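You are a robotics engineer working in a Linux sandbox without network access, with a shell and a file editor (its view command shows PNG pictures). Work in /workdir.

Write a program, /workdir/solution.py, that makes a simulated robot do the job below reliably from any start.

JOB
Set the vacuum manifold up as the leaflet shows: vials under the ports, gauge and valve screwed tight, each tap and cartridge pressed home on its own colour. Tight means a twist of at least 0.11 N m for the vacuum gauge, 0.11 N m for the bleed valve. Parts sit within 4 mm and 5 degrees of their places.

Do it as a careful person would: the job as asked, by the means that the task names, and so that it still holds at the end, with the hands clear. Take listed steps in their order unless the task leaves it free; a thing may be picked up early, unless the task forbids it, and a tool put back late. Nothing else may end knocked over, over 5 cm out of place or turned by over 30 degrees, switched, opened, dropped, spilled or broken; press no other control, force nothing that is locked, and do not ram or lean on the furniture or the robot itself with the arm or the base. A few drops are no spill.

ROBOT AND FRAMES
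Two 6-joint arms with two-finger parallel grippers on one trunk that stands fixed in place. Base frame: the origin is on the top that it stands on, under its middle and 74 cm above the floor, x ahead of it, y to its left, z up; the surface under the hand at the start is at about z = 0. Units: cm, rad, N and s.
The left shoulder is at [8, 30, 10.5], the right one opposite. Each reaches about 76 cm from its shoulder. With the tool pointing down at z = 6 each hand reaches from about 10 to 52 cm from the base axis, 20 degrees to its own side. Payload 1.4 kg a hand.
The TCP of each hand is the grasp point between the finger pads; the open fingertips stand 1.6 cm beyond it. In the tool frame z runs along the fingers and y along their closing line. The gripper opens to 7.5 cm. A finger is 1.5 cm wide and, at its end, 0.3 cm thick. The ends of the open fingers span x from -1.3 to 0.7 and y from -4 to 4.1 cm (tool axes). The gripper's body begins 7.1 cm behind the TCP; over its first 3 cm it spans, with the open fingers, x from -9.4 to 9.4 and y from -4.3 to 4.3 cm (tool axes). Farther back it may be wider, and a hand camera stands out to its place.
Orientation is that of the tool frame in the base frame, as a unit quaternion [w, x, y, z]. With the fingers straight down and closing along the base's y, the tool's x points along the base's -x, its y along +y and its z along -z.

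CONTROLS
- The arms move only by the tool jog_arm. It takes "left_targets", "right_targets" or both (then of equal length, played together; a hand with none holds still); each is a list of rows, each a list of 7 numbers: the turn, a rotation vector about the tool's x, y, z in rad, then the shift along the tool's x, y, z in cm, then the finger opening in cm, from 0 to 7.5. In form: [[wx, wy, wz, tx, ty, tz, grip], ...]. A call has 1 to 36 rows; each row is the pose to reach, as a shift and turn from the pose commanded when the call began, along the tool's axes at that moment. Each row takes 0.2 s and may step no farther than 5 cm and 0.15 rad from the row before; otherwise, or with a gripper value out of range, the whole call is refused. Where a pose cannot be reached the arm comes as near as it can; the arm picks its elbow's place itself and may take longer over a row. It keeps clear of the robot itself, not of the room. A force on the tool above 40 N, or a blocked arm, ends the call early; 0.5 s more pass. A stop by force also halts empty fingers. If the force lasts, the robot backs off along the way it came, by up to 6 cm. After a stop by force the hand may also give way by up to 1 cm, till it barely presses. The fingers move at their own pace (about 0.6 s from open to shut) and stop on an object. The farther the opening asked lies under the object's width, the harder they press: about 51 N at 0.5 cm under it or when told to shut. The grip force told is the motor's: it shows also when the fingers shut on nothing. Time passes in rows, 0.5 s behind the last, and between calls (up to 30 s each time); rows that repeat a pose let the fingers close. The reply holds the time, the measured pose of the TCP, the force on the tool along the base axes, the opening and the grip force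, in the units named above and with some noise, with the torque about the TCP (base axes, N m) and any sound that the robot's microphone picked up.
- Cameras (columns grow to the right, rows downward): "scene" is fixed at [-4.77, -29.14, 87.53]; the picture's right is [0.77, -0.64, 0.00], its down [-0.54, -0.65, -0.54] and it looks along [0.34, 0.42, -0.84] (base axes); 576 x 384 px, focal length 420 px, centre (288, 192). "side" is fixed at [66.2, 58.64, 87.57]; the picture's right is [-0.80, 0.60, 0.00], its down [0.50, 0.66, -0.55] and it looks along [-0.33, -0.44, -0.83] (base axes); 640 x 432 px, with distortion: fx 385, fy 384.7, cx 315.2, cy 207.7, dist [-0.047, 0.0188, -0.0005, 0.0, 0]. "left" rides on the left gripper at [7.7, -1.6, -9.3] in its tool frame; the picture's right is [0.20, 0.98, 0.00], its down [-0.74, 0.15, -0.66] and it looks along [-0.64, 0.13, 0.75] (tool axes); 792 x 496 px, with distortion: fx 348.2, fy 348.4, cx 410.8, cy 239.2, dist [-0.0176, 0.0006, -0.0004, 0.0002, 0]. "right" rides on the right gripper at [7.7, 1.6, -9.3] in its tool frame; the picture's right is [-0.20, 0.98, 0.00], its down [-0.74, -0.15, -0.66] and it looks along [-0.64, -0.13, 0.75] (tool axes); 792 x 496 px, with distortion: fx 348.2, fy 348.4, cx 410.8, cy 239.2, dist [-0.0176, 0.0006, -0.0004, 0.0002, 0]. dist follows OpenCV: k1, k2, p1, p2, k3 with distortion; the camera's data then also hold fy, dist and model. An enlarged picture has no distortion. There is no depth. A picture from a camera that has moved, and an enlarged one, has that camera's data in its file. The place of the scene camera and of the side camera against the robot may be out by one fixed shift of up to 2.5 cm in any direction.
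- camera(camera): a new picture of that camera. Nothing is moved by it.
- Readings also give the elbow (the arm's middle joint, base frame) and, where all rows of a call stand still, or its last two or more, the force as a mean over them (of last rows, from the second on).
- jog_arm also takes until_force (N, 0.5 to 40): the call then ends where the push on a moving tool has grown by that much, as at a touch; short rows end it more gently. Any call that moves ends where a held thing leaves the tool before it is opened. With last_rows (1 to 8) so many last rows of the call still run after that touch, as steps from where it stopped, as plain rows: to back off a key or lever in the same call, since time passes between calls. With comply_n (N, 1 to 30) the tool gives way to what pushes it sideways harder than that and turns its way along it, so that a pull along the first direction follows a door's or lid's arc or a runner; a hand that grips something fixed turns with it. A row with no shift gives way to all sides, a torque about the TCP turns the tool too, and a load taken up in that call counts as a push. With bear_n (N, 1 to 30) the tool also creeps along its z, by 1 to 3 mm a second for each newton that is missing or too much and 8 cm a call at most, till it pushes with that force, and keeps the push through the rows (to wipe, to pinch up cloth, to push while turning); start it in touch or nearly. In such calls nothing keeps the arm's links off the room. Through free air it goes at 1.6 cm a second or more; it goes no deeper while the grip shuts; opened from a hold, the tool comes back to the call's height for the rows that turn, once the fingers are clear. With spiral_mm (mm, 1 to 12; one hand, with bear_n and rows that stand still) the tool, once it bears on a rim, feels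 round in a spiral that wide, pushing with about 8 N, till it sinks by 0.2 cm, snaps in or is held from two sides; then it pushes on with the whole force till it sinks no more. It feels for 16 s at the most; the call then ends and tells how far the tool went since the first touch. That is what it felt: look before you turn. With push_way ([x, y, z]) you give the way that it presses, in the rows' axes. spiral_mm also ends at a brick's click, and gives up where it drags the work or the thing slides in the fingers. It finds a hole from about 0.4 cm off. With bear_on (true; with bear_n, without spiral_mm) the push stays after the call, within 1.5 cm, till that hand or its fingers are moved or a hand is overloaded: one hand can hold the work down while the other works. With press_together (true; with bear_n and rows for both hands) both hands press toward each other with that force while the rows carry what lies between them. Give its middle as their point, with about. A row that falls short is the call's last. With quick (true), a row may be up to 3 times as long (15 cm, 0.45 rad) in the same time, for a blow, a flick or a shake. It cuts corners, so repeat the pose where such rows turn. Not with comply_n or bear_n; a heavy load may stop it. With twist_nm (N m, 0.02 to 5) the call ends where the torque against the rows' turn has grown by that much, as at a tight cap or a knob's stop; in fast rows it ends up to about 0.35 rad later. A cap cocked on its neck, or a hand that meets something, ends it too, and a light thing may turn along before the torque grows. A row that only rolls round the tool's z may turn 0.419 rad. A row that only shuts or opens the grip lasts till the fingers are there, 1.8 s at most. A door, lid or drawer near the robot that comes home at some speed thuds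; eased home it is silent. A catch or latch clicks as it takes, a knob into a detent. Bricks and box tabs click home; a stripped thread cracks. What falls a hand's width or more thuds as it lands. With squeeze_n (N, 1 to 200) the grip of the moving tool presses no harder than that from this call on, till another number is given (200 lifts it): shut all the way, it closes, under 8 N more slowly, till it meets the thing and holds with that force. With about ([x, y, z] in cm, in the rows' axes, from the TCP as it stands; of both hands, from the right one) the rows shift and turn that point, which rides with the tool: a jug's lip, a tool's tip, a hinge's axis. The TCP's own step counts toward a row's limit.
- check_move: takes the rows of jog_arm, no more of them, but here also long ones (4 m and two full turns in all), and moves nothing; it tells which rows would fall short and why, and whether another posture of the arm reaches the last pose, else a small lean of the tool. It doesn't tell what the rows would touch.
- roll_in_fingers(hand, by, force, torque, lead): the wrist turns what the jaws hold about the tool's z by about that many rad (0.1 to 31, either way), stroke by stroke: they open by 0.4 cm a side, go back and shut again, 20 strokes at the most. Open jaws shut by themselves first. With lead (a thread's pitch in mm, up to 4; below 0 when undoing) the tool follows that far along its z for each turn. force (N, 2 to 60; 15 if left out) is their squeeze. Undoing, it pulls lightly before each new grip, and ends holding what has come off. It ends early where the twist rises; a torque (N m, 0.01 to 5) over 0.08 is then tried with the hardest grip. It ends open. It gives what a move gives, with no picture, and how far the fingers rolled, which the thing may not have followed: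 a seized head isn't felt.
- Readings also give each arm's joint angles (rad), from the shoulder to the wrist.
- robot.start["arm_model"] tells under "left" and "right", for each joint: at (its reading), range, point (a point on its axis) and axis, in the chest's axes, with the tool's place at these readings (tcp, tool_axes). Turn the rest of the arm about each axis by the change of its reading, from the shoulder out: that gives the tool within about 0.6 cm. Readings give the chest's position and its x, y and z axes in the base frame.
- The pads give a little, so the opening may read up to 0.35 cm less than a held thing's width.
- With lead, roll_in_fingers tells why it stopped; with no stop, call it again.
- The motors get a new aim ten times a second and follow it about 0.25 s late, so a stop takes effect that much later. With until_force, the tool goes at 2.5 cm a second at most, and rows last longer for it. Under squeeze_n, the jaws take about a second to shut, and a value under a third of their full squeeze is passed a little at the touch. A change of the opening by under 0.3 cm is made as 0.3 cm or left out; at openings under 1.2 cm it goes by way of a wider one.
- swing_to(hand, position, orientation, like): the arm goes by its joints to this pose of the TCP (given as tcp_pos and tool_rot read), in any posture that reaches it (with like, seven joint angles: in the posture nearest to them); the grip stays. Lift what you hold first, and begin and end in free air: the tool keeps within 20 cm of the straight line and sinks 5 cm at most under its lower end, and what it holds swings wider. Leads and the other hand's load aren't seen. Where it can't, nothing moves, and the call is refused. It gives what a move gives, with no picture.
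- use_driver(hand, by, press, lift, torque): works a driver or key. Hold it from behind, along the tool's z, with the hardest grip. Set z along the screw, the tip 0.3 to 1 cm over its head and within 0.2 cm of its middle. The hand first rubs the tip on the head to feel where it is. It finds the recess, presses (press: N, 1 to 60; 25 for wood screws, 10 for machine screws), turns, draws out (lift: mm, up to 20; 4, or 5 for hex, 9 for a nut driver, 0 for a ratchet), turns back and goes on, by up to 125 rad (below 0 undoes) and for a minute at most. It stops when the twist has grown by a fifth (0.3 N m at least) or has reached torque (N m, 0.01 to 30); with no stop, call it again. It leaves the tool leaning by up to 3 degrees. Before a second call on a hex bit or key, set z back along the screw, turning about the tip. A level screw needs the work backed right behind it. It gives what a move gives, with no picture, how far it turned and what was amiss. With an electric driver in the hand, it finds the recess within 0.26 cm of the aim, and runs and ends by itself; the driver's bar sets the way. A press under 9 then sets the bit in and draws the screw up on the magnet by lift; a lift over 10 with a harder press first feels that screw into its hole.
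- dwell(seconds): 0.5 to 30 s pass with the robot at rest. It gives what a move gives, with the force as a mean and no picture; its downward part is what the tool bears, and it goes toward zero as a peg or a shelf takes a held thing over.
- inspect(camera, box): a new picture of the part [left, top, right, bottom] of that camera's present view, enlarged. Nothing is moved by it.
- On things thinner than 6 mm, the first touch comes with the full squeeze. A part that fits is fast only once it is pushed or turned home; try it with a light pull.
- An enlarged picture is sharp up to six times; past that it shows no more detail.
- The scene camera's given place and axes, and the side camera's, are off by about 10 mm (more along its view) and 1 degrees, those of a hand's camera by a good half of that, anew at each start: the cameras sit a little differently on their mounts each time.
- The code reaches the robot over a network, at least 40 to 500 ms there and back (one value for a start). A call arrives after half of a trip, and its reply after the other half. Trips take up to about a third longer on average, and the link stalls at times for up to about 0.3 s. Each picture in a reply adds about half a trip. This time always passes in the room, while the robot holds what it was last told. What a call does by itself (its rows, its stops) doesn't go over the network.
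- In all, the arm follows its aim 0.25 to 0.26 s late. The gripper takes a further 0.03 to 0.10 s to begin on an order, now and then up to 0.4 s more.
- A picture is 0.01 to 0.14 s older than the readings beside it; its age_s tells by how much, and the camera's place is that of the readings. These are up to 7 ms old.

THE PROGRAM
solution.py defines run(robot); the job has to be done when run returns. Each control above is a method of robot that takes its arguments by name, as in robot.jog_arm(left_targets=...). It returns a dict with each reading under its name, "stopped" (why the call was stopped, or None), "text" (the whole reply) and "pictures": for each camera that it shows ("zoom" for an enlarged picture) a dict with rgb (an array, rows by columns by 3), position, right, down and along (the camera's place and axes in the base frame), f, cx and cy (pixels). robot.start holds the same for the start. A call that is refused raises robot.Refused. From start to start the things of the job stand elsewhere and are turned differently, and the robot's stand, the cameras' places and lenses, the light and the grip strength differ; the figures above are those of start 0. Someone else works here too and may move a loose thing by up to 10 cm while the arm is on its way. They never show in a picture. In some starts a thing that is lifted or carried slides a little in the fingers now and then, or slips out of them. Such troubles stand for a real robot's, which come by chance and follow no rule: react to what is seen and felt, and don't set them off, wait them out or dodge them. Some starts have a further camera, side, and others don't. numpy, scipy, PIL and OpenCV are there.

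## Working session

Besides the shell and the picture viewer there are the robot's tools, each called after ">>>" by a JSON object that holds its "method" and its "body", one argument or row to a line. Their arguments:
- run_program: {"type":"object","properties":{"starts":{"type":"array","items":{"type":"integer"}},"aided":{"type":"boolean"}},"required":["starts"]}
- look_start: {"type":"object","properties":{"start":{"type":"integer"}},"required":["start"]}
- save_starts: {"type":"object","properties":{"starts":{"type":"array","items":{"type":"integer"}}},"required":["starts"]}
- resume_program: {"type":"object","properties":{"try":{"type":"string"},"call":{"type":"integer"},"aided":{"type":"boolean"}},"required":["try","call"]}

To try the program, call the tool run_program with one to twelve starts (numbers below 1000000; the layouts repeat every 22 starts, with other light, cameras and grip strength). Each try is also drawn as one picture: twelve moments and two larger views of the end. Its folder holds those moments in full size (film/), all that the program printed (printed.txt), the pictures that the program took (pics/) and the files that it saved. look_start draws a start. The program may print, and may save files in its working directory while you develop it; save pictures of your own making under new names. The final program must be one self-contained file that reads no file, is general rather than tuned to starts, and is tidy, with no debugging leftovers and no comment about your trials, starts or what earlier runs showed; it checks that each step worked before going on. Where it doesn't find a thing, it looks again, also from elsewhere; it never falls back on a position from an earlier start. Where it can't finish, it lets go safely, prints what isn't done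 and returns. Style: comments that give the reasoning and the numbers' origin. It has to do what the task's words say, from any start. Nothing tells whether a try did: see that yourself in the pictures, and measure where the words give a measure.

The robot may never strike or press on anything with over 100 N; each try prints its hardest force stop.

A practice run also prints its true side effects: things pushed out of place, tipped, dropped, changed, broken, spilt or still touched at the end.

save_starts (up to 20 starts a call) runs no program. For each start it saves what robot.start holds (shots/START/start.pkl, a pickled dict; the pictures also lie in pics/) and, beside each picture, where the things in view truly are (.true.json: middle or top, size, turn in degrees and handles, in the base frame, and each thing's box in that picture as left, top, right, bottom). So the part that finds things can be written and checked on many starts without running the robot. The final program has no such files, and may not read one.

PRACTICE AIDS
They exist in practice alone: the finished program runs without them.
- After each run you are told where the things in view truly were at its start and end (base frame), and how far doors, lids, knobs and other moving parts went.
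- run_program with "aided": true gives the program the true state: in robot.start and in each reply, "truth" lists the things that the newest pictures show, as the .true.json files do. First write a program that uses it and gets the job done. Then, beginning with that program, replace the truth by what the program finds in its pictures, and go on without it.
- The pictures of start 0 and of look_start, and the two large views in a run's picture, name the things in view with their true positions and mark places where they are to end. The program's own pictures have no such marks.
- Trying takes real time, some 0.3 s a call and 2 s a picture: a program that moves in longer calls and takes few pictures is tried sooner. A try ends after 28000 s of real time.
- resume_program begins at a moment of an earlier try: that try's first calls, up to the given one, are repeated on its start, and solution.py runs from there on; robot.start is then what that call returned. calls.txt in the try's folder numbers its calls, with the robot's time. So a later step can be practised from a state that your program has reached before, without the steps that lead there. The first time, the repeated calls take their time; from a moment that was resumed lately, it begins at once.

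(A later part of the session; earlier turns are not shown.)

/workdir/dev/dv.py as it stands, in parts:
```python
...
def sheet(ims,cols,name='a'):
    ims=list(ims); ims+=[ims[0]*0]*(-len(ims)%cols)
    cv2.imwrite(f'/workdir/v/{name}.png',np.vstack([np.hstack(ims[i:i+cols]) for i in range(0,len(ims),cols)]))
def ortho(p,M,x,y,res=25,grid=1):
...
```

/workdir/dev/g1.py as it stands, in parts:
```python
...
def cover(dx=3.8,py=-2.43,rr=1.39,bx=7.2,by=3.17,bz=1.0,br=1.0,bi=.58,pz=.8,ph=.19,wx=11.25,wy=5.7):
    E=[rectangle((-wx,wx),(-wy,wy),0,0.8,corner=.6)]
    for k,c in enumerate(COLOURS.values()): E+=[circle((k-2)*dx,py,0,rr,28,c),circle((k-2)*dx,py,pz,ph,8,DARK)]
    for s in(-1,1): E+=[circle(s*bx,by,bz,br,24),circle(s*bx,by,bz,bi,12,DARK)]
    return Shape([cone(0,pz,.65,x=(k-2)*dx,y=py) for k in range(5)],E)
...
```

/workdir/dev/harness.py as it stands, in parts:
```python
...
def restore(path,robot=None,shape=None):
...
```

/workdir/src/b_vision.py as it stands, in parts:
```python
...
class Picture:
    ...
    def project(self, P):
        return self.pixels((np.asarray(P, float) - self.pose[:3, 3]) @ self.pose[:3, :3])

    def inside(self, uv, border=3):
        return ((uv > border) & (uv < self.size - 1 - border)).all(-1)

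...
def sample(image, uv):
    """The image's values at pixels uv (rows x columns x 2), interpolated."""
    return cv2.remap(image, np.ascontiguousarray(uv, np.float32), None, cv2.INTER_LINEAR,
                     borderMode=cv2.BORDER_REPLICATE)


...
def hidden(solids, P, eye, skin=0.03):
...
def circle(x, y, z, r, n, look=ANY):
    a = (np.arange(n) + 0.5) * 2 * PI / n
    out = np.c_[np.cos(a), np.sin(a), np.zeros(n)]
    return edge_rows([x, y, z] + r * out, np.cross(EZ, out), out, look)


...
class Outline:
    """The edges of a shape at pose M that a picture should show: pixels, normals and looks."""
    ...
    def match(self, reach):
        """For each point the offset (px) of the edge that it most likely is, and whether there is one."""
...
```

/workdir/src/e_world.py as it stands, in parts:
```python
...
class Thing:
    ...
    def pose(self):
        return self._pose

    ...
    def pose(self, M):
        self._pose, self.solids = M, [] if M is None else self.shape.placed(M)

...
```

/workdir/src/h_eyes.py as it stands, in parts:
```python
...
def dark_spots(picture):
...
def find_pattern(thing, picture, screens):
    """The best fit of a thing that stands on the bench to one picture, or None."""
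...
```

>>> {"method": "run_program", "body": {
  "starts": [0,1,2,3,4,5,6,7,8,9,10]
}}

```text
start 0: the program ran to its end; ended at 184 s after 72 calls; force stops 0; side effects: none; picture: runs/009_start0/film.png
truly, at the start (base frame, cm): manifold tank middle [22.6, 18.2, 5.0], turned -78.0 degrees; manifold tube rack middle [54.7, 51.1, 4.4], turned 161.0 degrees; manifold cover middle [24.9, 43.5, 3.1], turned -174.0 degrees; collection vial middle [35.9, -21.9, 3.8], turned 60.0 degrees; collection vial middle [20.4, 0.2, 3.8], turned 103.0 degrees; collection vial middle [39.9, -25.4, 3.8], turned 139.0 degrees; collection vial middle [17.1, -7.3, 3.8], turned -107.0 degrees; collection vial middle [62.6, -11.8, 3.8], turned -118.0 degrees; red manifold tap middle [32.1, -20.0, 0.5], turned -14.0 degrees; red cartridge middle [37.7, 15.6, 0.9], turned 11.0 degrees; yellow manifold tap middle [53.3, 30.1, 0.5], turned -54.0 degrees; yellow cartridge middle [34.2, -2.7, 0.9], turned -105.0 degrees; green manifold tap middle [43.4, -13.4, 0.5], turned 52.0 degrees; green cartridge middle [53.7, -9.7, 0.9], turned -133.0 degrees; blue manifold tap middle [45.4, -12.4, 0.5], turned 24.0 degrees; blue cartridge middle [10.4, -1.2, 0.9], turned -31.0 degrees
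truly, at the end (base frame, cm): manifold tank middle [22.6, 18.2, 5.0], turned -78.0 degrees; manifold tube rack middle [54.7, 51.1, 4.4], turned 161.0 degrees; manifold cover middle [24.9, 43.5, 3.1], turned -174.0 degrees; collection vial middle [35.9, -21.9, 3.8], turned 60.0 degrees; collection vial middle [20.4, 0.2, 3.8], turned 103.0 degrees; collection vial middle [39.9, -25.4, 3.8], turned 139.0 degrees; collection vial middle [17.1, -7.3, 3.8], turned -107.0 degrees; collection vial middle [62.6, -11.8, 3.8], turned -118.0 degrees; red manifold tap middle [32.1, -20.0, 0.5], turned -14.0 degrees; red cartridge middle [37.7, 15.6, 0.9], turned 11.0 degrees; yellow manifold tap middle [53.3, 30.1, 0.5], turned -54.0 degrees; yellow cartridge middle [34.2, -2.7, 0.9], turned -105.0 degrees; green manifold tap middle [43.4, -13.4, 0.5], turned 52.0 degrees; green cartridge middle [53.7, -9.7, 0.9], turned -133.0 degrees; blue manifold tap middle [45.4, -12.4, 0.5], turned 24.0 degrees; blue cartridge middle [10.4, -1.2, 0.9], turned -31.0 degrees

start 1: the program ran to its end; ended at 172 s after 68 calls; force stops 0; side effects: none; picture: runs/009_start1/film.png
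truly, at the start (base frame, cm): manifold tank middle [31.1, 18.9, 5.0], turned -90.0 degrees; manifold tube rack middle [47.3, 60.2, 4.4], turned 102.0 degrees; manifold cover middle [24.4, 44.3, 3.1], turned 143.0 degrees; collection vial middle [21.7, 27.2, 3.8], turned -12.0 degrees; collection vial middle [24.7, -7.6, 3.8], turned -90.0 degrees; collection vial middle [36.4, -4.9, 3.8], turned -70.0 degrees; collection vial middle [42.4, 20.5, 3.8], turned 99.0 degrees; collection vial middle [13.3, 9.7, 3.8], turned 89.0 degrees; red manifold tap middle [42.7, -11.0, 0.5], turned 143.0 degrees; red cartridge middle [35.9, -14.7, 0.9], turned -96.0 degrees; yellow manifold tap middle [44.1, -4.9, 0.5], turned 32.0 degrees; yellow cartridge middle [52.6, 9.3, 0.9], turned 137.0 degrees; green manifold tap middle [23.4, -21.7, 0.5], turned -63.0 degrees; green cartridge middle [24.7, -0.5, 0.9], turned 71.0 degrees; blue manifold tap middle [15.2, 15.2, 0.5], turned 120.0 degrees; blue cartridge middle [52.5, 4.9, 0.9], turned -180.0 degrees
truly, at the end (base frame, cm): manifold tank middle [31.1, 18.9, 5.0], turned -90.0 degrees; manifold tube rack middle [47.3, 60.2, 4.4], turned 102.0 degrees; manifold cover middle [24.4, 44.3, 3.1], turned 143.0 degrees; collection vial middle [21.7, 27.2, 3.8], turned -12.0 degrees; collection vial middle [24.7, -7.6, 3.8], turned -90.0 degrees; collection vial middle [36.4, -4.9, 3.8], turned -70.0 degrees; collection vial middle [42.4, 20.5, 3.8], turned 99.0 degrees; collection vial middle [13.3, 9.7, 3.8], turned 89.0 degrees; red manifold tap middle [42.7, -11.0, 0.5], turned 143.0 degrees; red cartridge middle [35.9, -14.7, 0.9], turned -96.0 degrees; yellow manifold tap middle [44.1, -4.9, 0.5], turned 32.0 degrees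; yellow cartridge middle [52.6, 9.3, 0.9], turned 137.0 degrees; green manifold tap middle [23.4, -21.7, 0.5], turned -63.0 degrees; green cartridge middle [24.7, -0.5, 0.9], turned 71.0 degrees; blue manifold tap middle [15.2, 15.2, 0.5], turned 120.0 degrees; blue cartridge middle [52.5, 4.9, 0.9], turned -180.0 degrees

start 2: the program ran to its end; ended at 198 s after 68 calls; force stops 0; side effects: none; picture: runs/009_start2/film.png
truly, at the start (base frame, cm): manifold tank middle [19.9, -5.7, 5.0], turned 179.0 degrees; manifold tube rack middle [45.4, 17.2, 4.4], turned -80.0 degrees; manifold cover middle [24.1, 13.9, 3.1], turned 145.0 degrees; collection vial middle [39.2, -6.5, 3.8], turned 50.0 degrees; collection vial middle [31.4, -56.2, 3.8], turned 179.0 degrees; collection vial middle [61.1, -43.2, 3.8], turned 104.0 degrees; collection vial middle [40.8, -48.9, 3.8], turned 151.0 degrees; collection vial middle [24.2, -37.7, 3.8], turned -95.0 degrees; red cartridge middle [17.8, -28.4, 0.9], turned 139.0 degrees; yellow manifold tap middle [32.7, -18.5, 0.5], turned -122.0 degrees; yellow cartridge middle [34.9, -40.7, 0.9], turned -113.0 degrees; green manifold tap middle [36.8, -9.2, 0.5], turned 92.0 degrees; green cartridge middle [19.9, -32.3, 0.9], turned 41.0 degrees; blue manifold tap middle [16.2, -41.7, 0.5], turned 57.0 degrees; blue cartridge middle [34.2, -26.5, 0.9], turned -78.0 degrees; purple manifold tap middle [26.7, -43.2, 0.5], turned 157.0 degrees
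truly, at the end (base frame, cm): manifold tank middle [19.9, -5.7, 5.0], turned 179.0 degrees; manifold tube rack middle [45.4, 17.2, 4.4], turned -80.0 degrees; manifold cover middle [24.1, 13.9, 3.1], turned 145.0 degrees; collection vial middle [39.2, -6.5, 3.8], turned 50.0 degrees; collection vial middle [31.4, -56.2, 3.8], turned 179.0 degrees; collection vial middle [61.1, -43.2, 3.8], turned 104.0 degrees; collection vial middle [40.8, -48.9, 3.8], turned 151.0 degrees; collection vial middle [24.2, -37.7, 3.8], turned -95.0 degrees; red cartridge middle [17.8, -28.4, 0.9], turned 139.0 degrees; yellow manifold tap middle [32.7, -18.5, 0.5], turned -122.0 degrees; yellow cartridge middle [34.9, -40.7, 0.9], turned -113.0 degrees; green manifold tap middle [36.8, -9.2, 0.5], turned 92.0 degrees; green cartridge middle [19.9, -32.3, 0.9], turned 41.0 degrees; blue manifold tap middle [16.2, -41.7, 0.5], turned 57.0 degrees; blue cartridge middle [34.2, -26.5, 0.9], turned -78.0 degrees; purple manifold tap middle [26.7, -43.2, 0.5], turned 157.0 degrees

start 3: the program ran to its end; ended at 144 s after 61 calls; force stops 0; side effects: none; picture: runs/009_start3/film.png
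truly, at the start (base frame, cm): manifold tank middle [22.2, -13.1, 5.0], turned -14.0 degrees; manifold tube rack middle [51.5, 14.1, 4.4], turned -154.0 degrees; manifold cover middle [20.8, 13.0, 3.1], turned -110.0 degrees; collection vial middle [43.8, -10.0, 3.8], turned -64.0 degrees; collection vial middle [38.8, -21.1, 3.8], turned 179.0 degrees; collection vial middle [40.0, -32.1, 3.8], turned 167.0 degrees; collection vial middle [48.5, -38.6, 4.2], turned -111.0 degrees; collection vial middle [45.6, -65.9, 3.8], turned -70.0 degrees; red manifold tap middle [25.8, -45.3, 0.5], turned -26.0 degrees; red cartridge middle [53.6, -56.9, 0.9], turned -99.0 degrees; yellow manifold tap middle [34.0, -35.8, 0.5], turned 116.0 degrees; yellow cartridge middle [13.7, -42.1, 0.9], turned -169.0 degrees; green manifold tap middle [21.5, -65.5, 0.5], turned 12.0 degrees; green cartridge middle [44.7, -50.3, 0.9], turned 71.0 degrees; blue manifold tap middle [18.7, -59.1, 0.5], turned -156.0 degrees; blue cartridge middle [35.4, -65.4, 0.9], turned 132.0 degrees
truly, at the end (base frame, cm): manifold tank middle [22.2, -13.1, 5.0], turned -14.0 degrees; manifold tube rack middle [51.5, 14.1, 4.4], turned -154.0 degrees; manifold cover middle [20.8, 13.0, 3.1], turned -110.0 degrees; collection vial middle [43.8, -10.0, 3.8], turned -64.0 degrees; collection vial middle [38.8, -21.1, 3.8], turned 179.0 degrees; collection vial middle [40.0, -32.1, 3.8], turned 167.0 degrees; collection vial middle [48.5, -38.6, 4.2], turned -111.0 degrees; collection vial middle [45.6, -65.9, 3.8], turned -70.0 degrees; red manifold tap middle [25.8, -45.3, 0.5], turned -26.0 degrees; red cartridge middle [53.6, -56.9, 0.9], turned -99.0 degrees; yellow manifold tap middle [34.0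, -35.8, 0.5], turned 116.0 degrees; yellow cartridge middle [13.7, -42.1, 0.9], turned -169.0 degrees; green manifold tap middle [21.5, -65.5, 0.5], turned 12.0 degrees; green cartridge middle [44.7, -50.3, 0.9], turned 71.0 degrees; blue manifold tap middle [18.7, -59.1, 0.5], turned -156.0 degrees; blue cartridge middle [35.4, -65.4, 0.9], turned 132.0 degrees

start 4: the program ran to its end; ended at 166 s after 69 calls; force stops 0; side effects: none; picture: runs/009_start4/film.png
truly, at the start (base frame, cm): manifold tank middle [31.0, 18.7, 5.0], turned -90.0 degrees; manifold tube rack middle [46.4, 55.4, 4.4], turned -85.0 degrees; manifold cover middle [23.0, 53.0, 3.1], turned 29.0 degrees; collection vial middle [13.3, 9.2, 3.8], turned -49.0 degrees; collection vial middle [54.4, 6.1, 3.8], turned 44.0 degrees; collection vial middle [20.9, -10.8, 3.8], turned -143.0 degrees; collection vial middle [41.5, 11.0, 3.8], turned 47.0 degrees; collection vial middle [17.4, -6.9, 3.8], turned -87.0 degrees; red manifold tap middle [56.1, -18.0, 0.5], turned -17.0 degrees; red cartridge middle [36.2, 0.8, 0.9], turned -85.0 degrees; yellow manifold tap middle [42.7, 23.8, 0.5], turned 1.0 degrees; yellow cartridge middle [34.7, -24.9, 0.9], turned 124.0 degrees; green manifold tap middle [8.7, -15.7, 0.5], turned 162.0 degrees; green cartridge middle [53.5, 17.3, 0.9], turned -12.0 degrees; blue manifold tap middle [21.2, 20.0, 0.5], turned 95.0 degrees; blue cartridge middle [26.3, -10.2, 0.9], turned -93.0 degrees
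truly, at the end (base frame, cm): manifold tank middle [31.0, 18.7, 5.0], turned -90.0 degrees; manifold tube rack middle [46.4, 55.4, 4.4], turned -85.0 degrees; manifold cover middle [23.0, 53.0, 3.1], turned 29.0 degrees; collection vial middle [13.3, 9.2, 3.8], turned -49.0 degrees; collection vial middle [54.4, 6.1, 3.8], turned 44.0 degrees; collection vial middle [20.9, -10.8, 3.8], turned -143.0 degrees; collection vial middle [41.5, 11.0, 3.8], turned 47.0 degrees; collection vial middle [17.4, -6.9, 3.8], turned -87.0 degrees; red manifold tap middle [56.1, -18.0, 0.5], turned -17.0 degrees; red cartridge middle [36.2, 0.8, 0.9], turned -85.0 degrees; yellow manifold tap middle [42.7, 23.8, 0.5], turned 1.0 degrees; yellow cartridge middle [34.7, -24.9, 0.9], turned 124.0 degrees; green manifold tap middle [8.7, -15.7, 0.5], turned 162.0 degrees; green cartridge middle [53.5, 17.3, 0.9], turned -12.0 degrees; blue manifold tap middle [21.2, 20.0, 0.5], turned 95.0 degrees; blue cartridge middle [26.3, -10.2, 0.9], turned -93.0 degrees

start 5: the program ran to its end; ended at 167 s after 66 calls; force stops 0; side effects: none; picture: runs/009_start5/film.png
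truly, at the start (base frame, cm): manifold tank middle [24.1, 10.4, 5.0], turned 34.0 degrees; manifold tube rack middle [52.8, 46.7, 4.4], turned 65.0 degrees; manifold cover middle [27.9, 39.8, 3.1], turned -13.0 degrees; collection vial middle [25.5, -17.3, 3.8], turned -123.0 degrees; collection vial middle [44.8, -20.0, 2.7], turned -109.0 degrees; collection vial middle [62.6, -22.4, 3.8], turned 123.0 degrees; collection vial middle [32.5, -32.9, 3.8], turned 62.0 degrees; collection vial middle [15.3, -11.4, 3.8], turned -86.0 degrees; red manifold tap middle [34.8, -15.7, 0.5], turned -154.0 degrees; red cartridge middle [50.2, 10.3, 0.9], turned 70.0 degrees; yellow manifold tap middle [45.0, -24.8, 0.7], turned 121.0 degrees; yellow cartridge middle [40.7, -2.5, 0.9], turned 131.0 degrees; green manifold tap middle [36.6, -35.5, 0.5], turned -145.0 degrees; green cartridge middle [53.9, -24.0, 0.9], turned 83.0 degrees; blue manifold tap middle [20.3, -15.6, 0.5], turned 154.0 degrees; blue cartridge middle [47.8, -33.1, 0.9], turned 129.0 degrees
truly, at the end (base frame, cm): manifold tank middle [24.1, 10.4, 5.0], turned 34.0 degrees; manifold tube rack middle [52.8, 46.7, 4.4], turned 65.0 degrees; manifold cover middle [27.9, 39.8, 3.1], turned -13.0 degrees; collection vial middle [25.5, -17.3, 3.8], turned -123.0 degrees; collection vial middle [44.8, -20.0, 2.7], turned -109.0 degrees; collection vial middle [62.6, -22.4, 3.8], turned 123.0 degrees; collection vial middle [32.5, -32.9, 3.8], turned 62.0 degrees; collection vial middle [15.3, -11.4, 3.8], turned -86.0 degrees; red manifold tap middle [34.8, -15.7, 0.5], turned -154.0 degrees; red cartridge middle [50.2, 10.3, 0.9], turned 70.0 degrees; yellow manifold tap middle [45.0, -24.8, 0.7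], turned 121.0 degrees; yellow cartridge middle [40.7, -2.5, 0.9], turned 131.0 degrees; green manifold tap middle [36.6, -35.5, 0.5], turned -145.0 degrees; green cartridge middle [53.9, -24.0, 0.9], turned 83.0 degrees; blue manifold tap middle [20.3, -15.6, 0.5], turned 154.0 degrees; blue cartridge middle [47.8, -33.1, 0.9], turned 129.0 degrees

start 6: the program ran to its end; ended at 193 s after 70 calls; force stops 0; side effects: none; picture: runs/009_start6/film.png
truly, at the start (base frame, cm): manifold tank middle [24.3, -18.4, 5.0], turned 0.0 degrees; manifold tube rack middle [38.8, 23.4, 4.4], turned -168.0 degrees; manifold cover middle [15.6, 7.8, 3.1], turned 94.0 degrees; collection vial middle [31.3, -7.2, 3.8], turned 161.0 degrees; collection vial middle [56.3, -53.0, 3.8], turned -8.0 degrees; collection vial middle [52.8, -35.7, 3.8], turned 43.0 degrees; collection vial middle [33.7, -33.2, 3.8], turned -125.0 degrees; collection vial middle [51.3, -13.5, 3.8], turned 34.0 degrees; red manifold tap middle [61.5, -38.3, 0.5], turned -34.0 degrees; red cartridge middle [47.3, -23.3, 0.9], turned -35.0 degrees; yellow manifold tap middle [14.3, -34.9, 0.5], turned 41.0 degrees; yellow cartridge middle [44.8, -37.8, 0.9], turned 82.0 degrees; green manifold tap middle [35.8, -44.7, 0.5], turned -59.0 degrees; green cartridge middle [46.5, -54.8, 0.9], turned 98.0 degrees; blue manifold tap middle [20.4, -30.3, 0.5], turned 34.0 degrees; blue cartridge middle [38.1, -55.6, 0.9], turned -51.0 degrees
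truly, at the end (base frame, cm): manifold tank middle [24.3, -18.4, 5.0], turned 0.0 degrees; manifold tube rack middle [38.8, 23.4, 4.4], turned -168.0 degrees; manifold cover middle [15.6, 7.8, 3.1], turned 94.0 degrees; collection vial middle [31.3, -7.2, 3.8], turned 161.0 degrees; collection vial middle [56.3, -53.0, 3.8], turned -8.0 degrees; collection vial middle [52.8, -35.7, 3.8], turned 43.0 degrees; collection vial middle [33.7, -33.2, 3.8], turned -125.0 degrees; collection vial middle [51.3, -13.5, 3.8], turned 34.0 degrees; red manifold tap middle [61.5, -38.3, 0.5], turned -34.0 degrees; red cartridge middle [47.3, -23.3, 0.9], turned -35.0 degrees; yellow manifold tap middle [14.3, -34.9, 0.5], turned 41.0 degrees; yellow cartridge middle [44.8, -37.8, 0.9], turned 82.0 degrees; green manifold tap middle [35.8, -44.7, 0.5], turned -59.0 degrees; green cartridge middle [46.5, -54.8, 0.9], turned 98.0 degrees; blue manifold tap middle [20.4, -30.3, 0.5], turned 34.0 degrees; blue cartridge middle [38.1, -55.6, 0.9], turned -51.0 degrees

start 7: the program ran to its end; ended at 193 s after 70 calls; force stops 0; side effects: none; picture: runs/009_start7/film.png
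truly, at the start (base frame, cm): manifold tank middle [27.3, 13.8, 5.0], turned 157.0 degrees; manifold tube rack middle [45.3, 33.9, 4.4], turned -162.0 degrees; manifold cover middle [18.8, 42.6, 3.1], turned -96.0 degrees; collection vial middle [35.4, -18.6, 3.8], turned -40.0 degrees; collection vial middle [58.8, -17.6, 3.8], turned 160.0 degrees; collection vial middle [31.1, -34.9, 3.8], turned 30.0 degrees; collection vial middle [51.0, -32.3, 3.8], turned -128.0 degrees; collection vial middle [14.4, -20.7, 3.8], turned -29.0 degrees; red manifold tap middle [44.5, -24.6, 0.5], turned -58.0 degrees; red cartridge middle [52.0, 15.7, 0.9], turned -102.0 degrees; yellow manifold tap middle [38.8, -33.8, 0.5], turned -30.0 degrees; yellow cartridge middle [33.7, -25.7, 0.9], turned -87.0 degrees; green manifold tap middle [44.0, -0.1, 0.5], turned 115.0 degrees; green cartridge middle [20.9, -4.9, 0.9], turned -82.0 degrees; blue manifold tap middle [49.4, 11.0, 0.5], turned 4.0 degrees; blue cartridge middle [34.5, -10.9, 0.9], turned -83.0 degrees
truly, at the end (base frame, cm): manifold tank middle [27.3, 13.8, 5.0], turned 157.0 degrees; manifold tube rack middle [45.3, 33.9, 4.4], turned -162.0 degrees; manifold cover middle [18.8, 42.6, 3.1], turned -96.0 degrees; collection vial middle [35.4, -18.6, 3.8], turned -40.0 degrees; collection vial middle [58.8, -17.6, 3.8], turned 160.0 degrees; collection vial middle [31.1, -34.9, 3.8], turned 30.0 degrees; collection vial middle [51.0, -32.3, 3.8], turned -128.0 degrees; collection vial middle [14.4, -20.7, 3.8], turned -29.0 degrees; red manifold tap middle [44.5, -24.6, 0.5], turned -58.0 degrees; red cartridge middle [52.0, 15.7, 0.9], turned -102.0 degrees; yellow manifold tap middle [38.8, -33.8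, 0.5], turned -30.0 degrees; yellow cartridge middle [33.7, -25.7, 0.9], turned -87.0 degrees; green manifold tap middle [44.0, -0.1, 0.5], turned 115.0 degrees; green cartridge middle [20.9, -4.9, 0.9], turned -82.0 degrees; blue manifold tap middle [49.4, 11.0, 0.5], turned 4.0 degrees; blue cartridge middle [34.5, -10.9, 0.9], turned -83.0 degrees

start 8: the program ran to its end; ended at 195 s after 69 calls; force stops 0; side effects: none; picture: runs/009_start8/film.png
truly, at the start (base frame, cm): manifold tank middle [31.0, 18.7, 5.0], turned -90.0 degrees; manifold tube rack middle [42.0, 46.4, 4.4], turned 82.0 degrees; manifold cover middle [22.0, 50.0, 3.1], turned -54.0 degrees; collection vial middle [20.1, -17.5, 3.8], turned -166.0 degrees; collection vial middle [39.8, 27.9, 3.8], turned -26.0 degrees; collection vial middle [39.4, -30.7, 3.8], turned -153.0 degrees; collection vial middle [43.2, -8.3, 3.8], turned 57.0 degrees; collection vial middle [57.7, -21.5, 3.8], turned -137.0 degrees; red manifold tap middle [21.7, -10.2, 0.5], turned 30.0 degrees; red cartridge middle [47.6, 31.8, 0.9], turned 168.0 degrees; yellow cartridge middle [55.8, -8.1, 0.9], turned 70.0 degrees; green manifold tap middle [52.4, 10.1, 0.5], turned -66.0 degrees; green cartridge middle [45.9, -24.6, 0.9], turned -63.0 degrees; blue manifold tap middle [45.8, 9.4, 0.5], turned 50.0 degrees; blue cartridge middle [34.9, -10.0, 0.9], turned 65.0 degrees; purple manifold tap middle [38.9, -25.1, 0.5], turned 105.0 degrees
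truly, at the end (base frame, cm): manifold tank middle [31.0, 18.7, 5.0], turned -90.0 degrees; manifold tube rack middle [42.0, 46.4, 4.4], turned 82.0 degrees; manifold cover middle [22.0, 50.0, 3.1], turned -54.0 degrees; collection vial middle [20.1, -17.5, 3.8], turned -166.0 degrees; collection vial middle [39.8, 27.9, 3.8], turned -26.0 degrees; collection vial middle [39.4, -30.7, 3.8], turned -153.0 degrees; red manifold tap middle [21.7, -10.2, 0.5], turned 30.0 degrees; red cartridge middle [47.6, 31.8, 0.9], turned 168.0 degrees; yellow manifold tap middle [26.4, 0.9, 0.5], turned 65.0 degrees; green cartridge middle [45.9, -24.6, 0.9], turned -63.0 degrees; blue cartridge middle [34.9, -10.0, 0.9], turned 65.0 degrees; purple manifold tap middle [38.9, -25.1, 0.5], turned 105.0 degrees; purple cartridge middle [35.0, -15.6, 0.9], turned 164.0 degrees; vacuum gauge middle [41.2, 16.8, 1.7], turned 110.0 degrees; bleed valve middle [21.4, 31.8, 1.2], turned 157.0 degrees

start 9: the program ran to its end; ended at 151 s after 65 calls; force stops 0; side effects: none; picture: runs/009_start9/film.png
truly, at the start (base frame, cm): manifold tank middle [31.0, 13.7, 5.0], turned -90.0 degrees; manifold tube rack middle [51.4, 54.1, 4.4], turned -63.0 degrees; manifold cover middle [32.2, 44.5, 3.1], turned 87.0 degrees; collection vial middle [56.0, -13.9, 3.8], turned -152.0 degrees; collection vial middle [13.7, -9.7, 3.8], turned -61.0 degrees; collection vial middle [58.2, -19.1, 3.8], turned -151.0 degrees; collection vial middle [33.7, -31.6, 3.8], turned 107.0 degrees; collection vial middle [33.5, -8.6, 3.8], turned -29.0 degrees; red manifold tap middle [16.4, 15.3, 0.5], turned -14.0 degrees; red cartridge middle [20.7, -28.2, 0.9], turned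 -86.0 degrees; yellow manifold tap middle [33.7, -12.2, 0.5], turned -177.0 degrees; yellow cartridge middle [36.1, -4.0, 0.9], turned -82.0 degrees; green manifold tap middle [44.9, -6.7, 0.5], turned -63.0 degrees; green cartridge middle [21.3, -18.4, 0.9], turned -88.0 degrees; blue manifold tap middle [43.1, -26.1, 0.5], turned -137.0 degrees; blue cartridge middle [41.3, 16.7, 0.9], turned -116.0 degrees
truly, at the end (base frame, cm): manifold tank middle [31.0, 13.7, 5.0], turned -90.0 degrees; manifold tube rack middle [51.4, 54.1, 4.4], turned -63.0 degrees; manifold cover middle [32.2, 44.5, 3.1], turned 87.0 degrees; collection vial middle [56.0, -13.9, 3.8], turned -152.0 degrees; collection vial middle [13.7, -9.7, 3.8], turned -61.0 degrees; collection vial middle [58.2, -19.1, 3.8], turned -151.0 degrees; collection vial middle [33.7, -31.6, 3.8], turned 107.0 degrees; collection vial middle [33.5, -8.6, 3.8], turned -29.0 degrees; red manifold tap middle [16.4, 15.3, 0.5], turned -14.0 degrees; red cartridge middle [20.7, -28.2, 0.9], turned -86.0 degrees; yellow manifold tap middle [33.7, -12.2, 0.5], turned -177.0 degrees; yellow cartridge middle [36.1, -4.0, 0.9], turned -82.0 degrees; green manifold tap middle [44.9, -6.7, 0.5], turned -63.0 degrees; green cartridge middle [21.3, -18.4, 0.9], turned -88.0 degrees; blue manifold tap middle [43.1, -26.1, 0.5], turned -137.0 degrees; blue cartridge middle [41.3, 16.7, 0.9], turned -116.0 degrees

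start 10: the program ran to its end; ended at 176 s after 71 calls; force stops 0; side effects: none; picture: runs/009_start10/film.png
truly, at the start (base frame, cm): manifold tank middle [26.1, 15.4, 5.0], turned 3.0 degrees; manifold tube rack middle [59.7, 48.1, 4.4], turned -3.0 degrees; manifold cover middle [27.4, 52.8, 3.1], turned 143.0 degrees; collection vial middle [20.1, 33.9, 3.8], turned -149.0 degrees; collection vial middle [20.8, -18.8, 3.8], turned 107.0 degrees; collection vial middle [54.3, -11.1, 3.8], turned 174.0 degrees; collection vial middle [52.9, 5.7, 3.8], turned 174.0 degrees; collection vial middle [35.8, -21.3, 3.8], turned 177.0 degrees; red manifold tap middle [17.7, -7.0, 0.5], turned 60.0 degrees; red cartridge middle [36.9, 25.5, 0.9], turned 13.0 degrees; yellow manifold tap middle [46.5, 29.1, 0.5], turned -13.0 degrees; yellow cartridge middle [56.9, -25.4, 0.9], turned -116.0 degrees; green manifold tap middle [42.9, -11.8, 0.5], turned -177.0 degrees; green cartridge middle [26.5, -3.8, 0.9], turned -104.0 degrees; blue manifold tap middle [34.2, -1.3, 0.5], turned -138.0 degrees; blue cartridge middle [12.7, 2.8, 0.9], turned -138.0 degrees
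truly, at the end (base frame, cm): manifold tank middle [26.1, 15.4, 5.0], turned 3.0 degrees; manifold tube rack middle [59.7, 48.1, 4.4], turned -3.0 degrees; manifold cover middle [27.4, 52.8, 3.1], turned 143.0 degrees; collection vial middle [20.1, 33.9, 3.8], turned -149.0 degrees; collection vial middle [20.8, -18.8, 3.8], turned 107.0 degrees; collection vial middle [54.3, -11.1, 3.8], turned 174.0 degrees; collection vial middle [52.9, 5.7, 3.8], turned 174.0 degrees; collection vial middle [35.8, -21.3, 3.8], turned 177.0 degrees; red manifold tap middle [17.7, -7.0, 0.5], turned 60.0 degrees; red cartridge middle [36.9, 25.5, 0.9], turned 13.0 degrees; yellow manifold tap middle [46.5, 29.1, 0.5], turned -13.0 degrees; yellow cartridge middle [56.9, -25.4, 0.9], turned -116.0 degrees; green manifold tap middle [42.9, -11.8, 0.5], turned -177.0 degrees; green cartridge middle [26.5, -3.8, 0.9], turned -104.0 degrees; blue manifold tap middle [34.2, -1.3, 0.5], turned -138.0 degrees; blue cartridge middle [12.7, 2.8, 0.9], turned -138.0 degrees
```

```bash
cd /workdir/runs; for s in 0 1 2 3 4 5 6 7 8 9 10; do echo == $s; grep -v "leaflet\|walls\|unseen" 009_start$s/log.txt | sed 's/array//;s/np.float64//' | cut -c1-110; done
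```

```text
== 0
[72 t183 c7 p30] holders (([40.08, -7.42, -0.  ]), (-0.4))
[72 t183 c7 p30] rack (([55.56, 50.62,  0.01]), (160.9))
[72 t183 c7 p30] cover (([25.81, 43.31, -0.  ]), (-174.7))
[72 t183 c7 p30] left 19 5 [-0.    0.01 -0.    0.   -0.   -0.  ] [-0.01  0.    0.    0.51  0.41 -0.39]
[72 t183 c7 p30] right 12 5 [ 0.    0.01 -0.   -0.    0.   -0.  ] [ 0.    0.   -0.01  0.31  0.26 -1.23]
== 1
[68 t169 c9 p30] holders (([38.92, -6.15,  0.  ]), (1.5))
[68 t169 c9 p30] rack None
[68 t169 c9 p30] cover (([22.58, 44.85, -0.  ]), (144.2))
[68 t169 c9 p30] left 13 5 [ 0.    0.01  0.   -0.    0.    0.  ] [-0.    0.    0.   -0.02  0.64 -0.97]
[68 t169 c9 p30] right 12 5 [-0.    0.01 -0.   -0.    0.    0.  ] [-0.   -0.    0.    0.37  0.62 -0.47]
== 2
[68 t196 c7 p30] holders (([ 39.17, -36.87,  -0.  ]), (0.1))
[68 t196 c7 p30] rack (([45.12, 17.26, -0.01]), (-80.5))
[68 t196 c7 p30] cover (([23.88, 13.94,  0.01]), (144.5))
[68 t196 c7 p30] left 21 5 [-0.    0.01 -0.   -0.   -0.01 -0.  ] [-0.01  0.   -0.   -0.25 -0.1   0.14]
[68 t196 c7 p30] right 14 5 [-0.    0.01  0.    0.   -0.01  0.  ] [ 0.   -0.   -0.02 -0.79  0.27  0.3 ]
== 3
[61 t144 c6 p28] holders (([ 39.7 , -46.67,   0.  ]), (0.7))
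[61 t144 c6 p28] rack (([51.  , 14.52, -0.01]), (-153.6))
[61 t144 c6 p28] cover (([20.33, 13.12,  0.01]), (-109.2))
[61 t144 c6 p28] left 16 5 [-0.    0.01 -0.    0.   -0.    0.  ] [-0.    0.   -0.01 -0.01 -0.04 -0.05]
[61 t144 c6 p28] right 12 5 [-0.    0.01 -0.    0.   -0.    0.  ] [-0.01  0.    0.   -0.43  0.24  0.07]
== 4
[69 t166 c7 p30] holders (([39.78, -7.88,  0.  ]), (-1.5))
[69 t166 c7 p30] rack (([48.29, 54.45, -0.  ]), (-86.9))
[69 t166 c7 p30] cover (([24.8 , 52.76,  0.  ]), (27.2))
[69 t166 c7 p30] left 21 5 [-0.    0.01  0.01 -0.   -0.    0.  ] [-0.01 -0.01  0.    0.3   0.33 -0.27]
[69 t166 c7 p30] right 14 5 [ 0.    0.01 -0.    0.   -0.01  0.  ] [-0.    0.01 -0.01 -0.13  0.41 -0.81]
== 5
[66 t166 c6 p30] holders (([ 39.11, -17.25,   0.01]), (-0.3))
[66 t166 c6 p30] rack (([52.76, 46.36, -0.  ]), (65.1))
[66 t166 c6 p30] cover (([27.88, 39.57, -0.01]), (-13.7))
[66 t166 c6 p30] left 23 5 [ 0.    0.01 -0.   -0.   -0.   -0.  ] [ 0.   -0.01 -0.    0.78  0.71 -0.99]
[66 t166 c6 p30] right 16 5 [ 0.    0.01  0.   -0.   -0.    0.  ] [-0.   -0.01  0.    0.1   0.    0.06]
== 6
[70 t190 c10 p30] holders (([ 40.23, -36.72,   0.  ]), (0.6))
[70 t190 c10 p30] rack (([ 45.53, -34.85,  -0.  ]), (92.1))
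[70 t190 c10 p30] cover (([15.82,  7.79, -0.  ]), (94.5))
[70 t190 c10 p30] left 12 5 [ 0.    0.01 -0.   -0.    0.01  0.01] [-0.01 -0.    0.    0.1   0.01  0.08]
[70 t190 c10 p30] right 13 5 [ 0.    0.01  0.   -0.   -0.01 -0.  ] [-0.01 -0.01  0.    0.2   0.6  -0.9 ]
== 7
[70 t190 c9 p30] holders (([ 39.2 , -16.33,   0.  ]), (1.1))
[70 t190 c9 p30] rack None
[70 t190 c9 p30] cover (([17.61, 42.74, -0.  ]), (-95.4))
[70 t190 c9 p30] left 11 5 [-0.    0.01 -0.    0.    0.    0.  ] [-0.01 -0.    0.    0.53 -0.25  0.3 ]
[70 t190 c9 p30] right 12 5 [ 0.    0.01 -0.   -0.    0.    0.  ] [ 0.   -0.   -0.01 -0.44 -0.61 -1.36]
== 8
[69 t194 c7 p30] holders (([39.08, -8.11,  0.  ]), (-1.9))
[69 t194 c7 p30] rack (([43.3 , 45.19,  0.01]), (80.4))
[69 t194 c7 p30] cover (([23.49, 49.44, -0.01]), (-55.8))
[69 t194 c7 p30] left 22 5 [0.   0.01 0.   0.   0.01 0.  ] [ 0.    0.01  0.    0.1   0.14 -0.21]
[69 t194 c7 p30] right 12 5 [ 0.01  0.01 -0.01 -0.    0.01  0.01] [-0.01  0.    0.01  0.08  0.38  0.13]
== 9
[65 t150 c6 p30] holders (([ 39.62, -12.93,   0.01]), (-0.8))
[65 t150 c6 p30] rack (([52.46, 52.97,  0.  ]), (-63.5))
[65 t150 c6 p30] cover (([33.15, 43.63, -0.01]), (86.1))
[65 t150 c6 p30] left 25 5 [ 0.02  0.01  0.   -0.    0.01  0.  ] [-0.01 -0.01 -0.   -0.85  0.06 -0.12]
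[65 t150 c6 p30] right 14 5 [ 0.    0.01  0.   -0.   -0.    0.01] [ 0.01 -0.    0.01 -0.03  0.27 -1.6 ]
== 10
[71 t175 c7 p30] holders (([39.93, -6.34,  0.  ]), (1.3))
[71 t175 c7 p30] rack (([58.75, 49.14,  0.  ]), (-2.1))
[71 t175 c7 p30] cover (([26.43, 53.17, -0.01]), (144.6))
[71 t175 c7 p30] left 19 5 [-0.    0.01 -0.   -0.    0.   -0.  ] [-0.    0.   -0.01 -0.2  -0.17  0.9 ]
[71 t175 c7 p30] right 12 5 [ 0.    0.01  0.   -0.   -0.01  0.  ] [-0.    0.    0.    0.24  0.07  0.94]
```

```bash
cd /workdir/dev; cat > sv.py <<'E'
from harness import *
from j_survey import *
import re,json
def draw(p,items,size=400,pad=25,centre=None,scale=None,gain=1):
    O=[Outline(p,s,M) for s,M in items]; uv=np.vstack([o.uv for o in O]+[np.zeros((0,2))])
    if centre is None:
        if not len(uv): uv=np.array([[0,0],p.size])
        centre=(uv.min(0)+uv.max(0))/2; scale=size/((uv.max(0)-uv.min(0)).max()+pad)
    A=np.array([[scale,0,size/2-scale*centre[0]],[0,scale,size/2-scale*centre[1]]])
    im=cv2.warpAffine(np.clip(p.rgb[...,::-1]*float(gain),0,255).astype(np.uint8),A,(size,size),flags=cv2.INTER_CUBIC)
    for o in O:
        off,ok=o.match(2) if len(o.uv) else ([],[])
        for u,k,f in zip(o.uv,ok,off):
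            cv2.circle(im,tuple(((u*scale+A[:,2])*16).round().astype(int).tolist()),14,(0,255,0) if k and abs(f)<1 else (255,0,255),-1,cv2.LINE_AA,4)
    return im
def sheet(ims,cols,name='a'):
    ims=list(ims); ims+=[ims[0]*0]*(-len(ims)%cols)
    cv2.imwrite(f'/workdir/v/{name}.png',np.vstack([np.hstack(ims[i:i+cols]) for i in range(0,len(ims),cols)]))
def label(im,t): cv2.putText(im,str(t),(3,13),0,.45,(0,0,0),3); cv2.putText(im,str(t),(3,13),0,.45,(0,255,255),1); return im
def small(p,k=.3): return cv2.resize(p.rgb[...,::-1],(int(792*k),int(496*k)),interpolation=cv2.INTER_AREA)
def survey(n): return restore(sorted(glob.glob(f'/workdir/runs/*_start{n}/survey.pkl'))[-1])
E
rm -f ../v/*.png; python - <<'E'
from sv import *
ims=[]
for n,P in((1,[46,60,4.6]),(7,[44.5,34,4.6]),(6,[38.8,23.4,4.6])):
    S=survey(n); k=0
    for i,p in enumerate(S.pictures):
        u=p.project(P)
        if p.inside(u,20) and not hidden(p.robot,np.array([P]),p.pose[:3,3])[0] and k<6:
            k+=1; d=norm(p.pose[:3,3]-P); im=draw(p,[],250,centre=u,scale=250/(30*p.f/d)); r=find_pattern(S.rack,p,[])
            ims.append(label(im,f'{n} {i} d{d:.0f} {len(dark_spots(p))} '+('' if r is None else f'{r.score:.2f} {r.seen}')))
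    ims+=[ims[0]*0]*(6-k)
sheet(ims,6)
E
```

```text
(no output)
```

View /workdir/v/a.png

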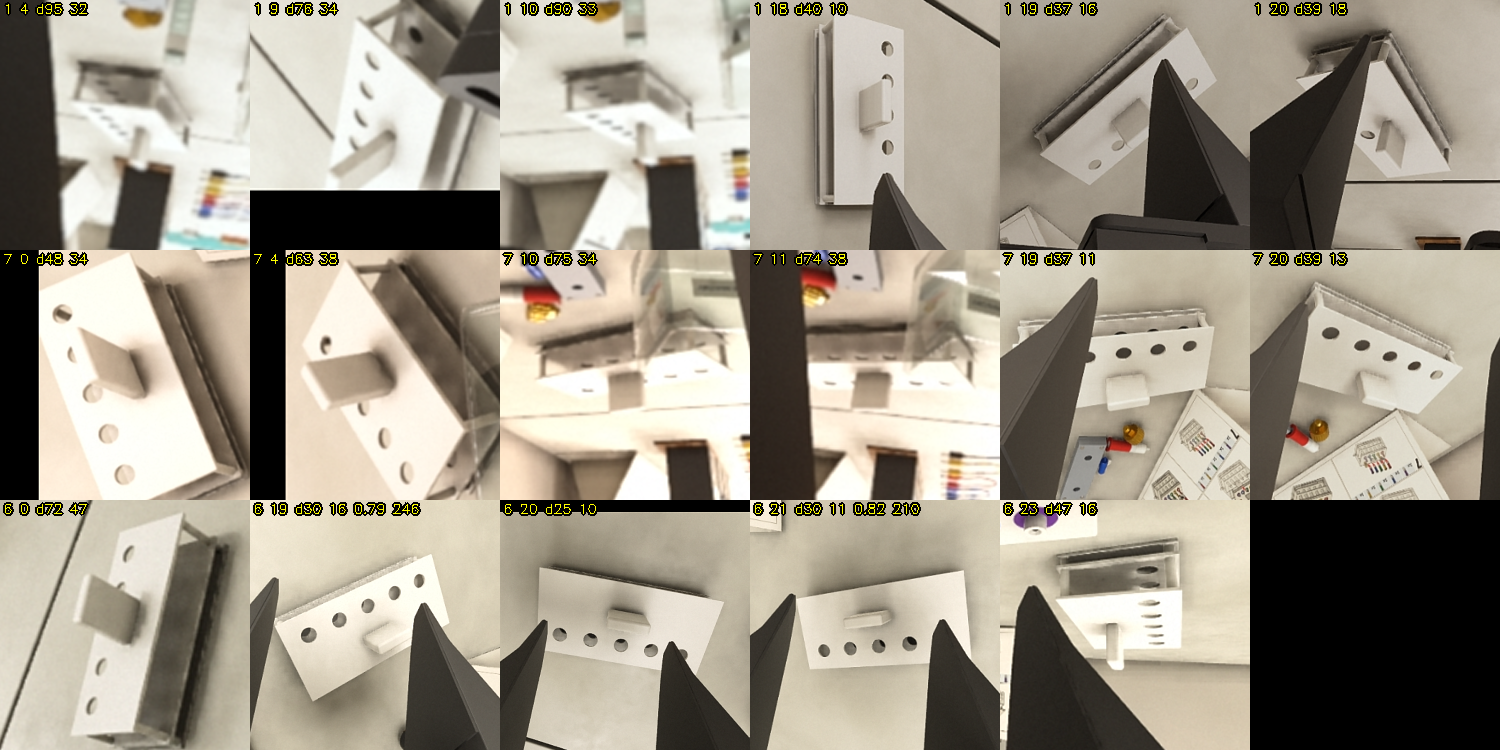

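```bash
cd /workdir/dev
cat > f1.py <<'E'
from sv import *
def depth_map(picture, solids, step=4):
    u, v = np.meshgrid(*(np.arange(step / 2 - .5, n, step) for n in picture.size))
    rays, eye = picture.rays(np.stack([u, v], -1)), picture.pose[:3, 3]
    depth = np.full(len(rays), 999.0)
    for s in solids:
        to = s.centre - eye
        near = np.flatnonzero(rays @ to > (np.sqrt(to @ to - s.radius ** 2) if to @ to > s.radius ** 2 else -np.inf))
        slope = rays[near] @ s.normals.T
        t = (s.offsets - s.normals @ eye) / np.where(np.abs(slope) < 1e-9, 1e-9, slope)
        enter = np.where(slope < 0, t, 0).max(1, initial=0)
        depth[near] = np.minimum(depth[near], np.where(enter < np.where(slope >= 0, t, 999).min(1, initial=999), enter, 999))
    return cv2.erode(depth.reshape(u.shape).astype(np.float32), np.ones((3, 3), np.uint8))
def look(p,P,depth):
    uv=p.project(P); d=norm(P-p.pose[:3,3],axis=-1)
    w=p.inside(uv)&(sample(depth,uv/4-.375)>d-.8)&((P-p.pose[:3,3])@p.pose[:3,2]>4)
    return uv,w*np.minimum(32/d,1)**2
if __name__=='__main__':
  ims=[]
  for n in map(int,sys.argv[1:]):
    S=survey(n); t=time.time(); y0=S.holders.pose[1,3]
    X,Y=np.meshgrid(np.arange(5,72,.25),np.arange(-36,80,.25)+y0,indexing='ij')
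    E=0;W=0;G=0;GW=0;E2=0;W2=0;C=0;CW=0
    for p in S.pictures:
        D=depth_map(p,p.robot+S.holders.solids+S.cover.solids+S.world.fixed)
        for z in(4.6,10):
            uv,w=look(p,np.stack([X,Y,X*0+z],-1),D); g=np.log(sample(p.image,uv)[...,0]+10)
            gx,gy=cv2.Sobel(g,-1,1,0)/8,cv2.Sobel(g,-1,0,1)/8; c=(gx+1j*gy)**2; c=c/(np.abs(c)+.008**2)
            if z<5: E=E+c*w; W=W+w
            else: E2=E2+c*w; W2=W2+w
        for z in (2.5,4,5.5,7):
            uv,w=look(p,np.stack([X,Y,X*0+z],-1),D); v=sample(p.image,uv); G=G+np.clip(v[...,3],-10,25)*w; GW=GW+w
        uv,w=look(p,np.stack([X,Y,X*0+.7],-1),D); C=C+sample(p.rgb,uv)*w[...,None]; CW=CW+w
    print(time.time()-t)
    g3=lambda a:cv2.cvtColor(np.clip(a,0,255).astype(np.uint8),cv2.COLOR_GRAY2BGR)
    ims+=[np.ascontiguousarray(i[::-1,::-1]) for i in(g3(np.abs(E)/(W+.3)*300),g3(G/(GW+.3)*9+50),(C/(CW+.01)[...,None]).astype(np.uint8)[...,::-1])]
  sheet(ims,3)
E
python f1.py 1 7 6 3
```

```text
3.5563597679138184
3.6125659942626953
3.6463053226470947
3.3476598262786865
```

View /workdir/v/a.png

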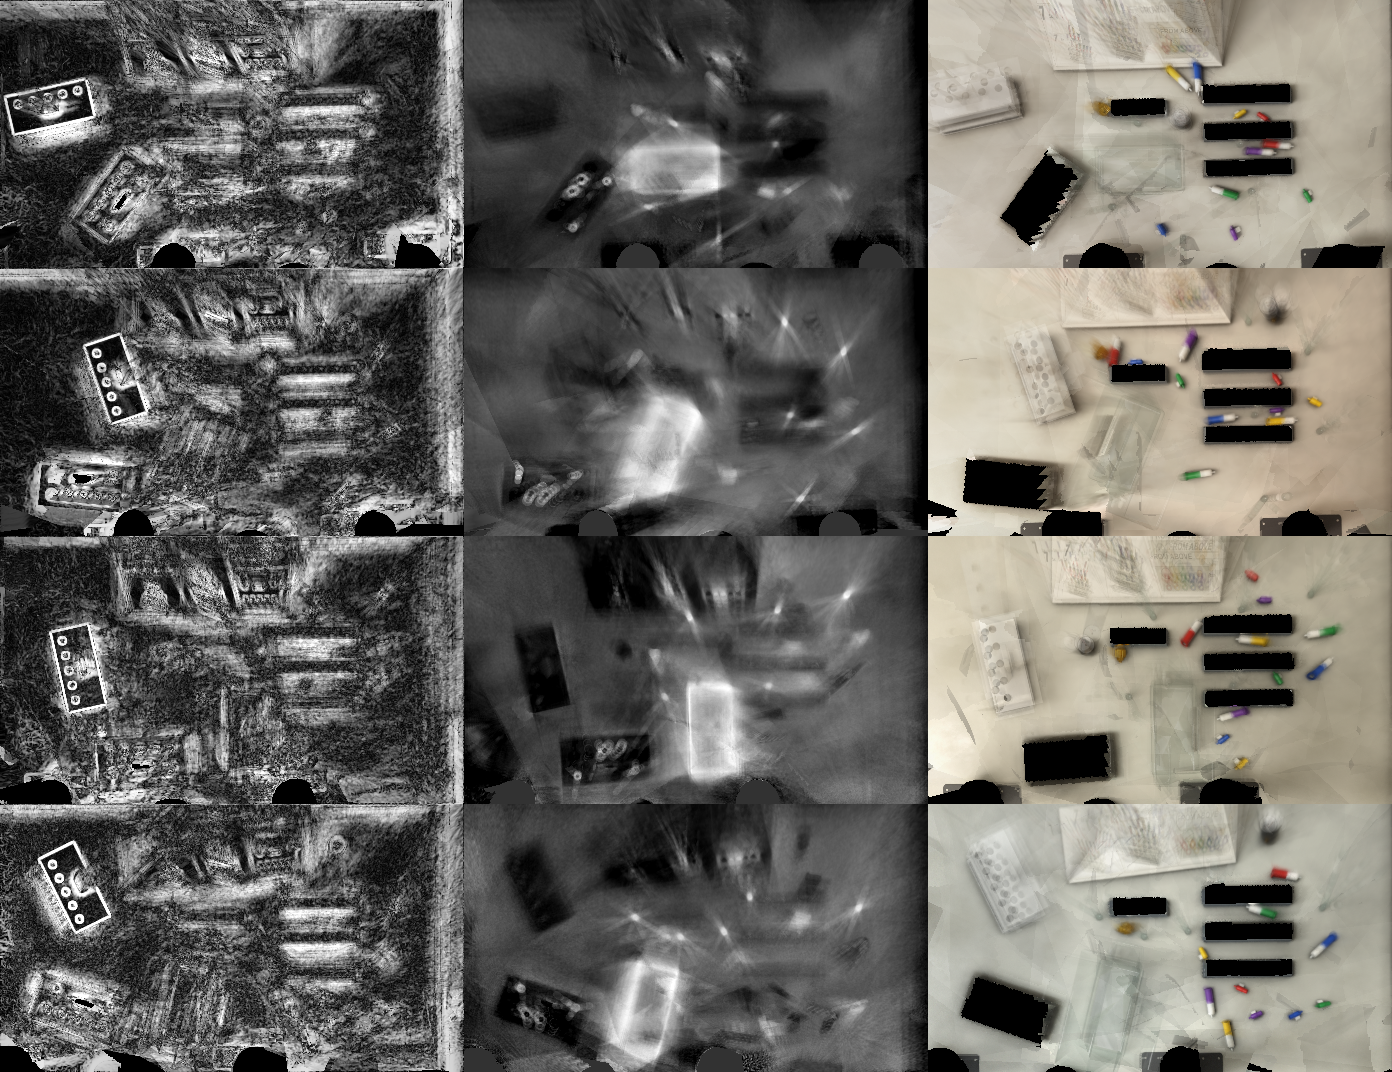

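```bash
cd /workdir/dev; rm -f ../v/*.png; python - <<'E'
from sv import *
ims=[]
for n,i in((1,6),(7,7),(6,7),(5,7),(10,7)):
    S=survey(n); p=S.pictures[i]; im=cv2.resize(p.image,None,fx=.5,fy=.5,interpolation=cv2.INTER_AREA)
    u8=lambda a:np.clip(a,0,255).astype(np.uint8)
    g=im[...,3]-(cv2.medianBlur(u8(im[...,3]*2+80),31)-80.)/2
    l=np.log(im[...,0]+8)*45; d=(cv2.medianBlur(u8(l),31)-l)/45
    g3=lambda a:cv2.cvtColor(u8(a),cv2.COLOR_GRAY2BGR)
    ims+=[small(p,.5),g3(g*7+60),g3(d*400+60)]
sheet(ims,3)
E
```

```text
(no output)
```

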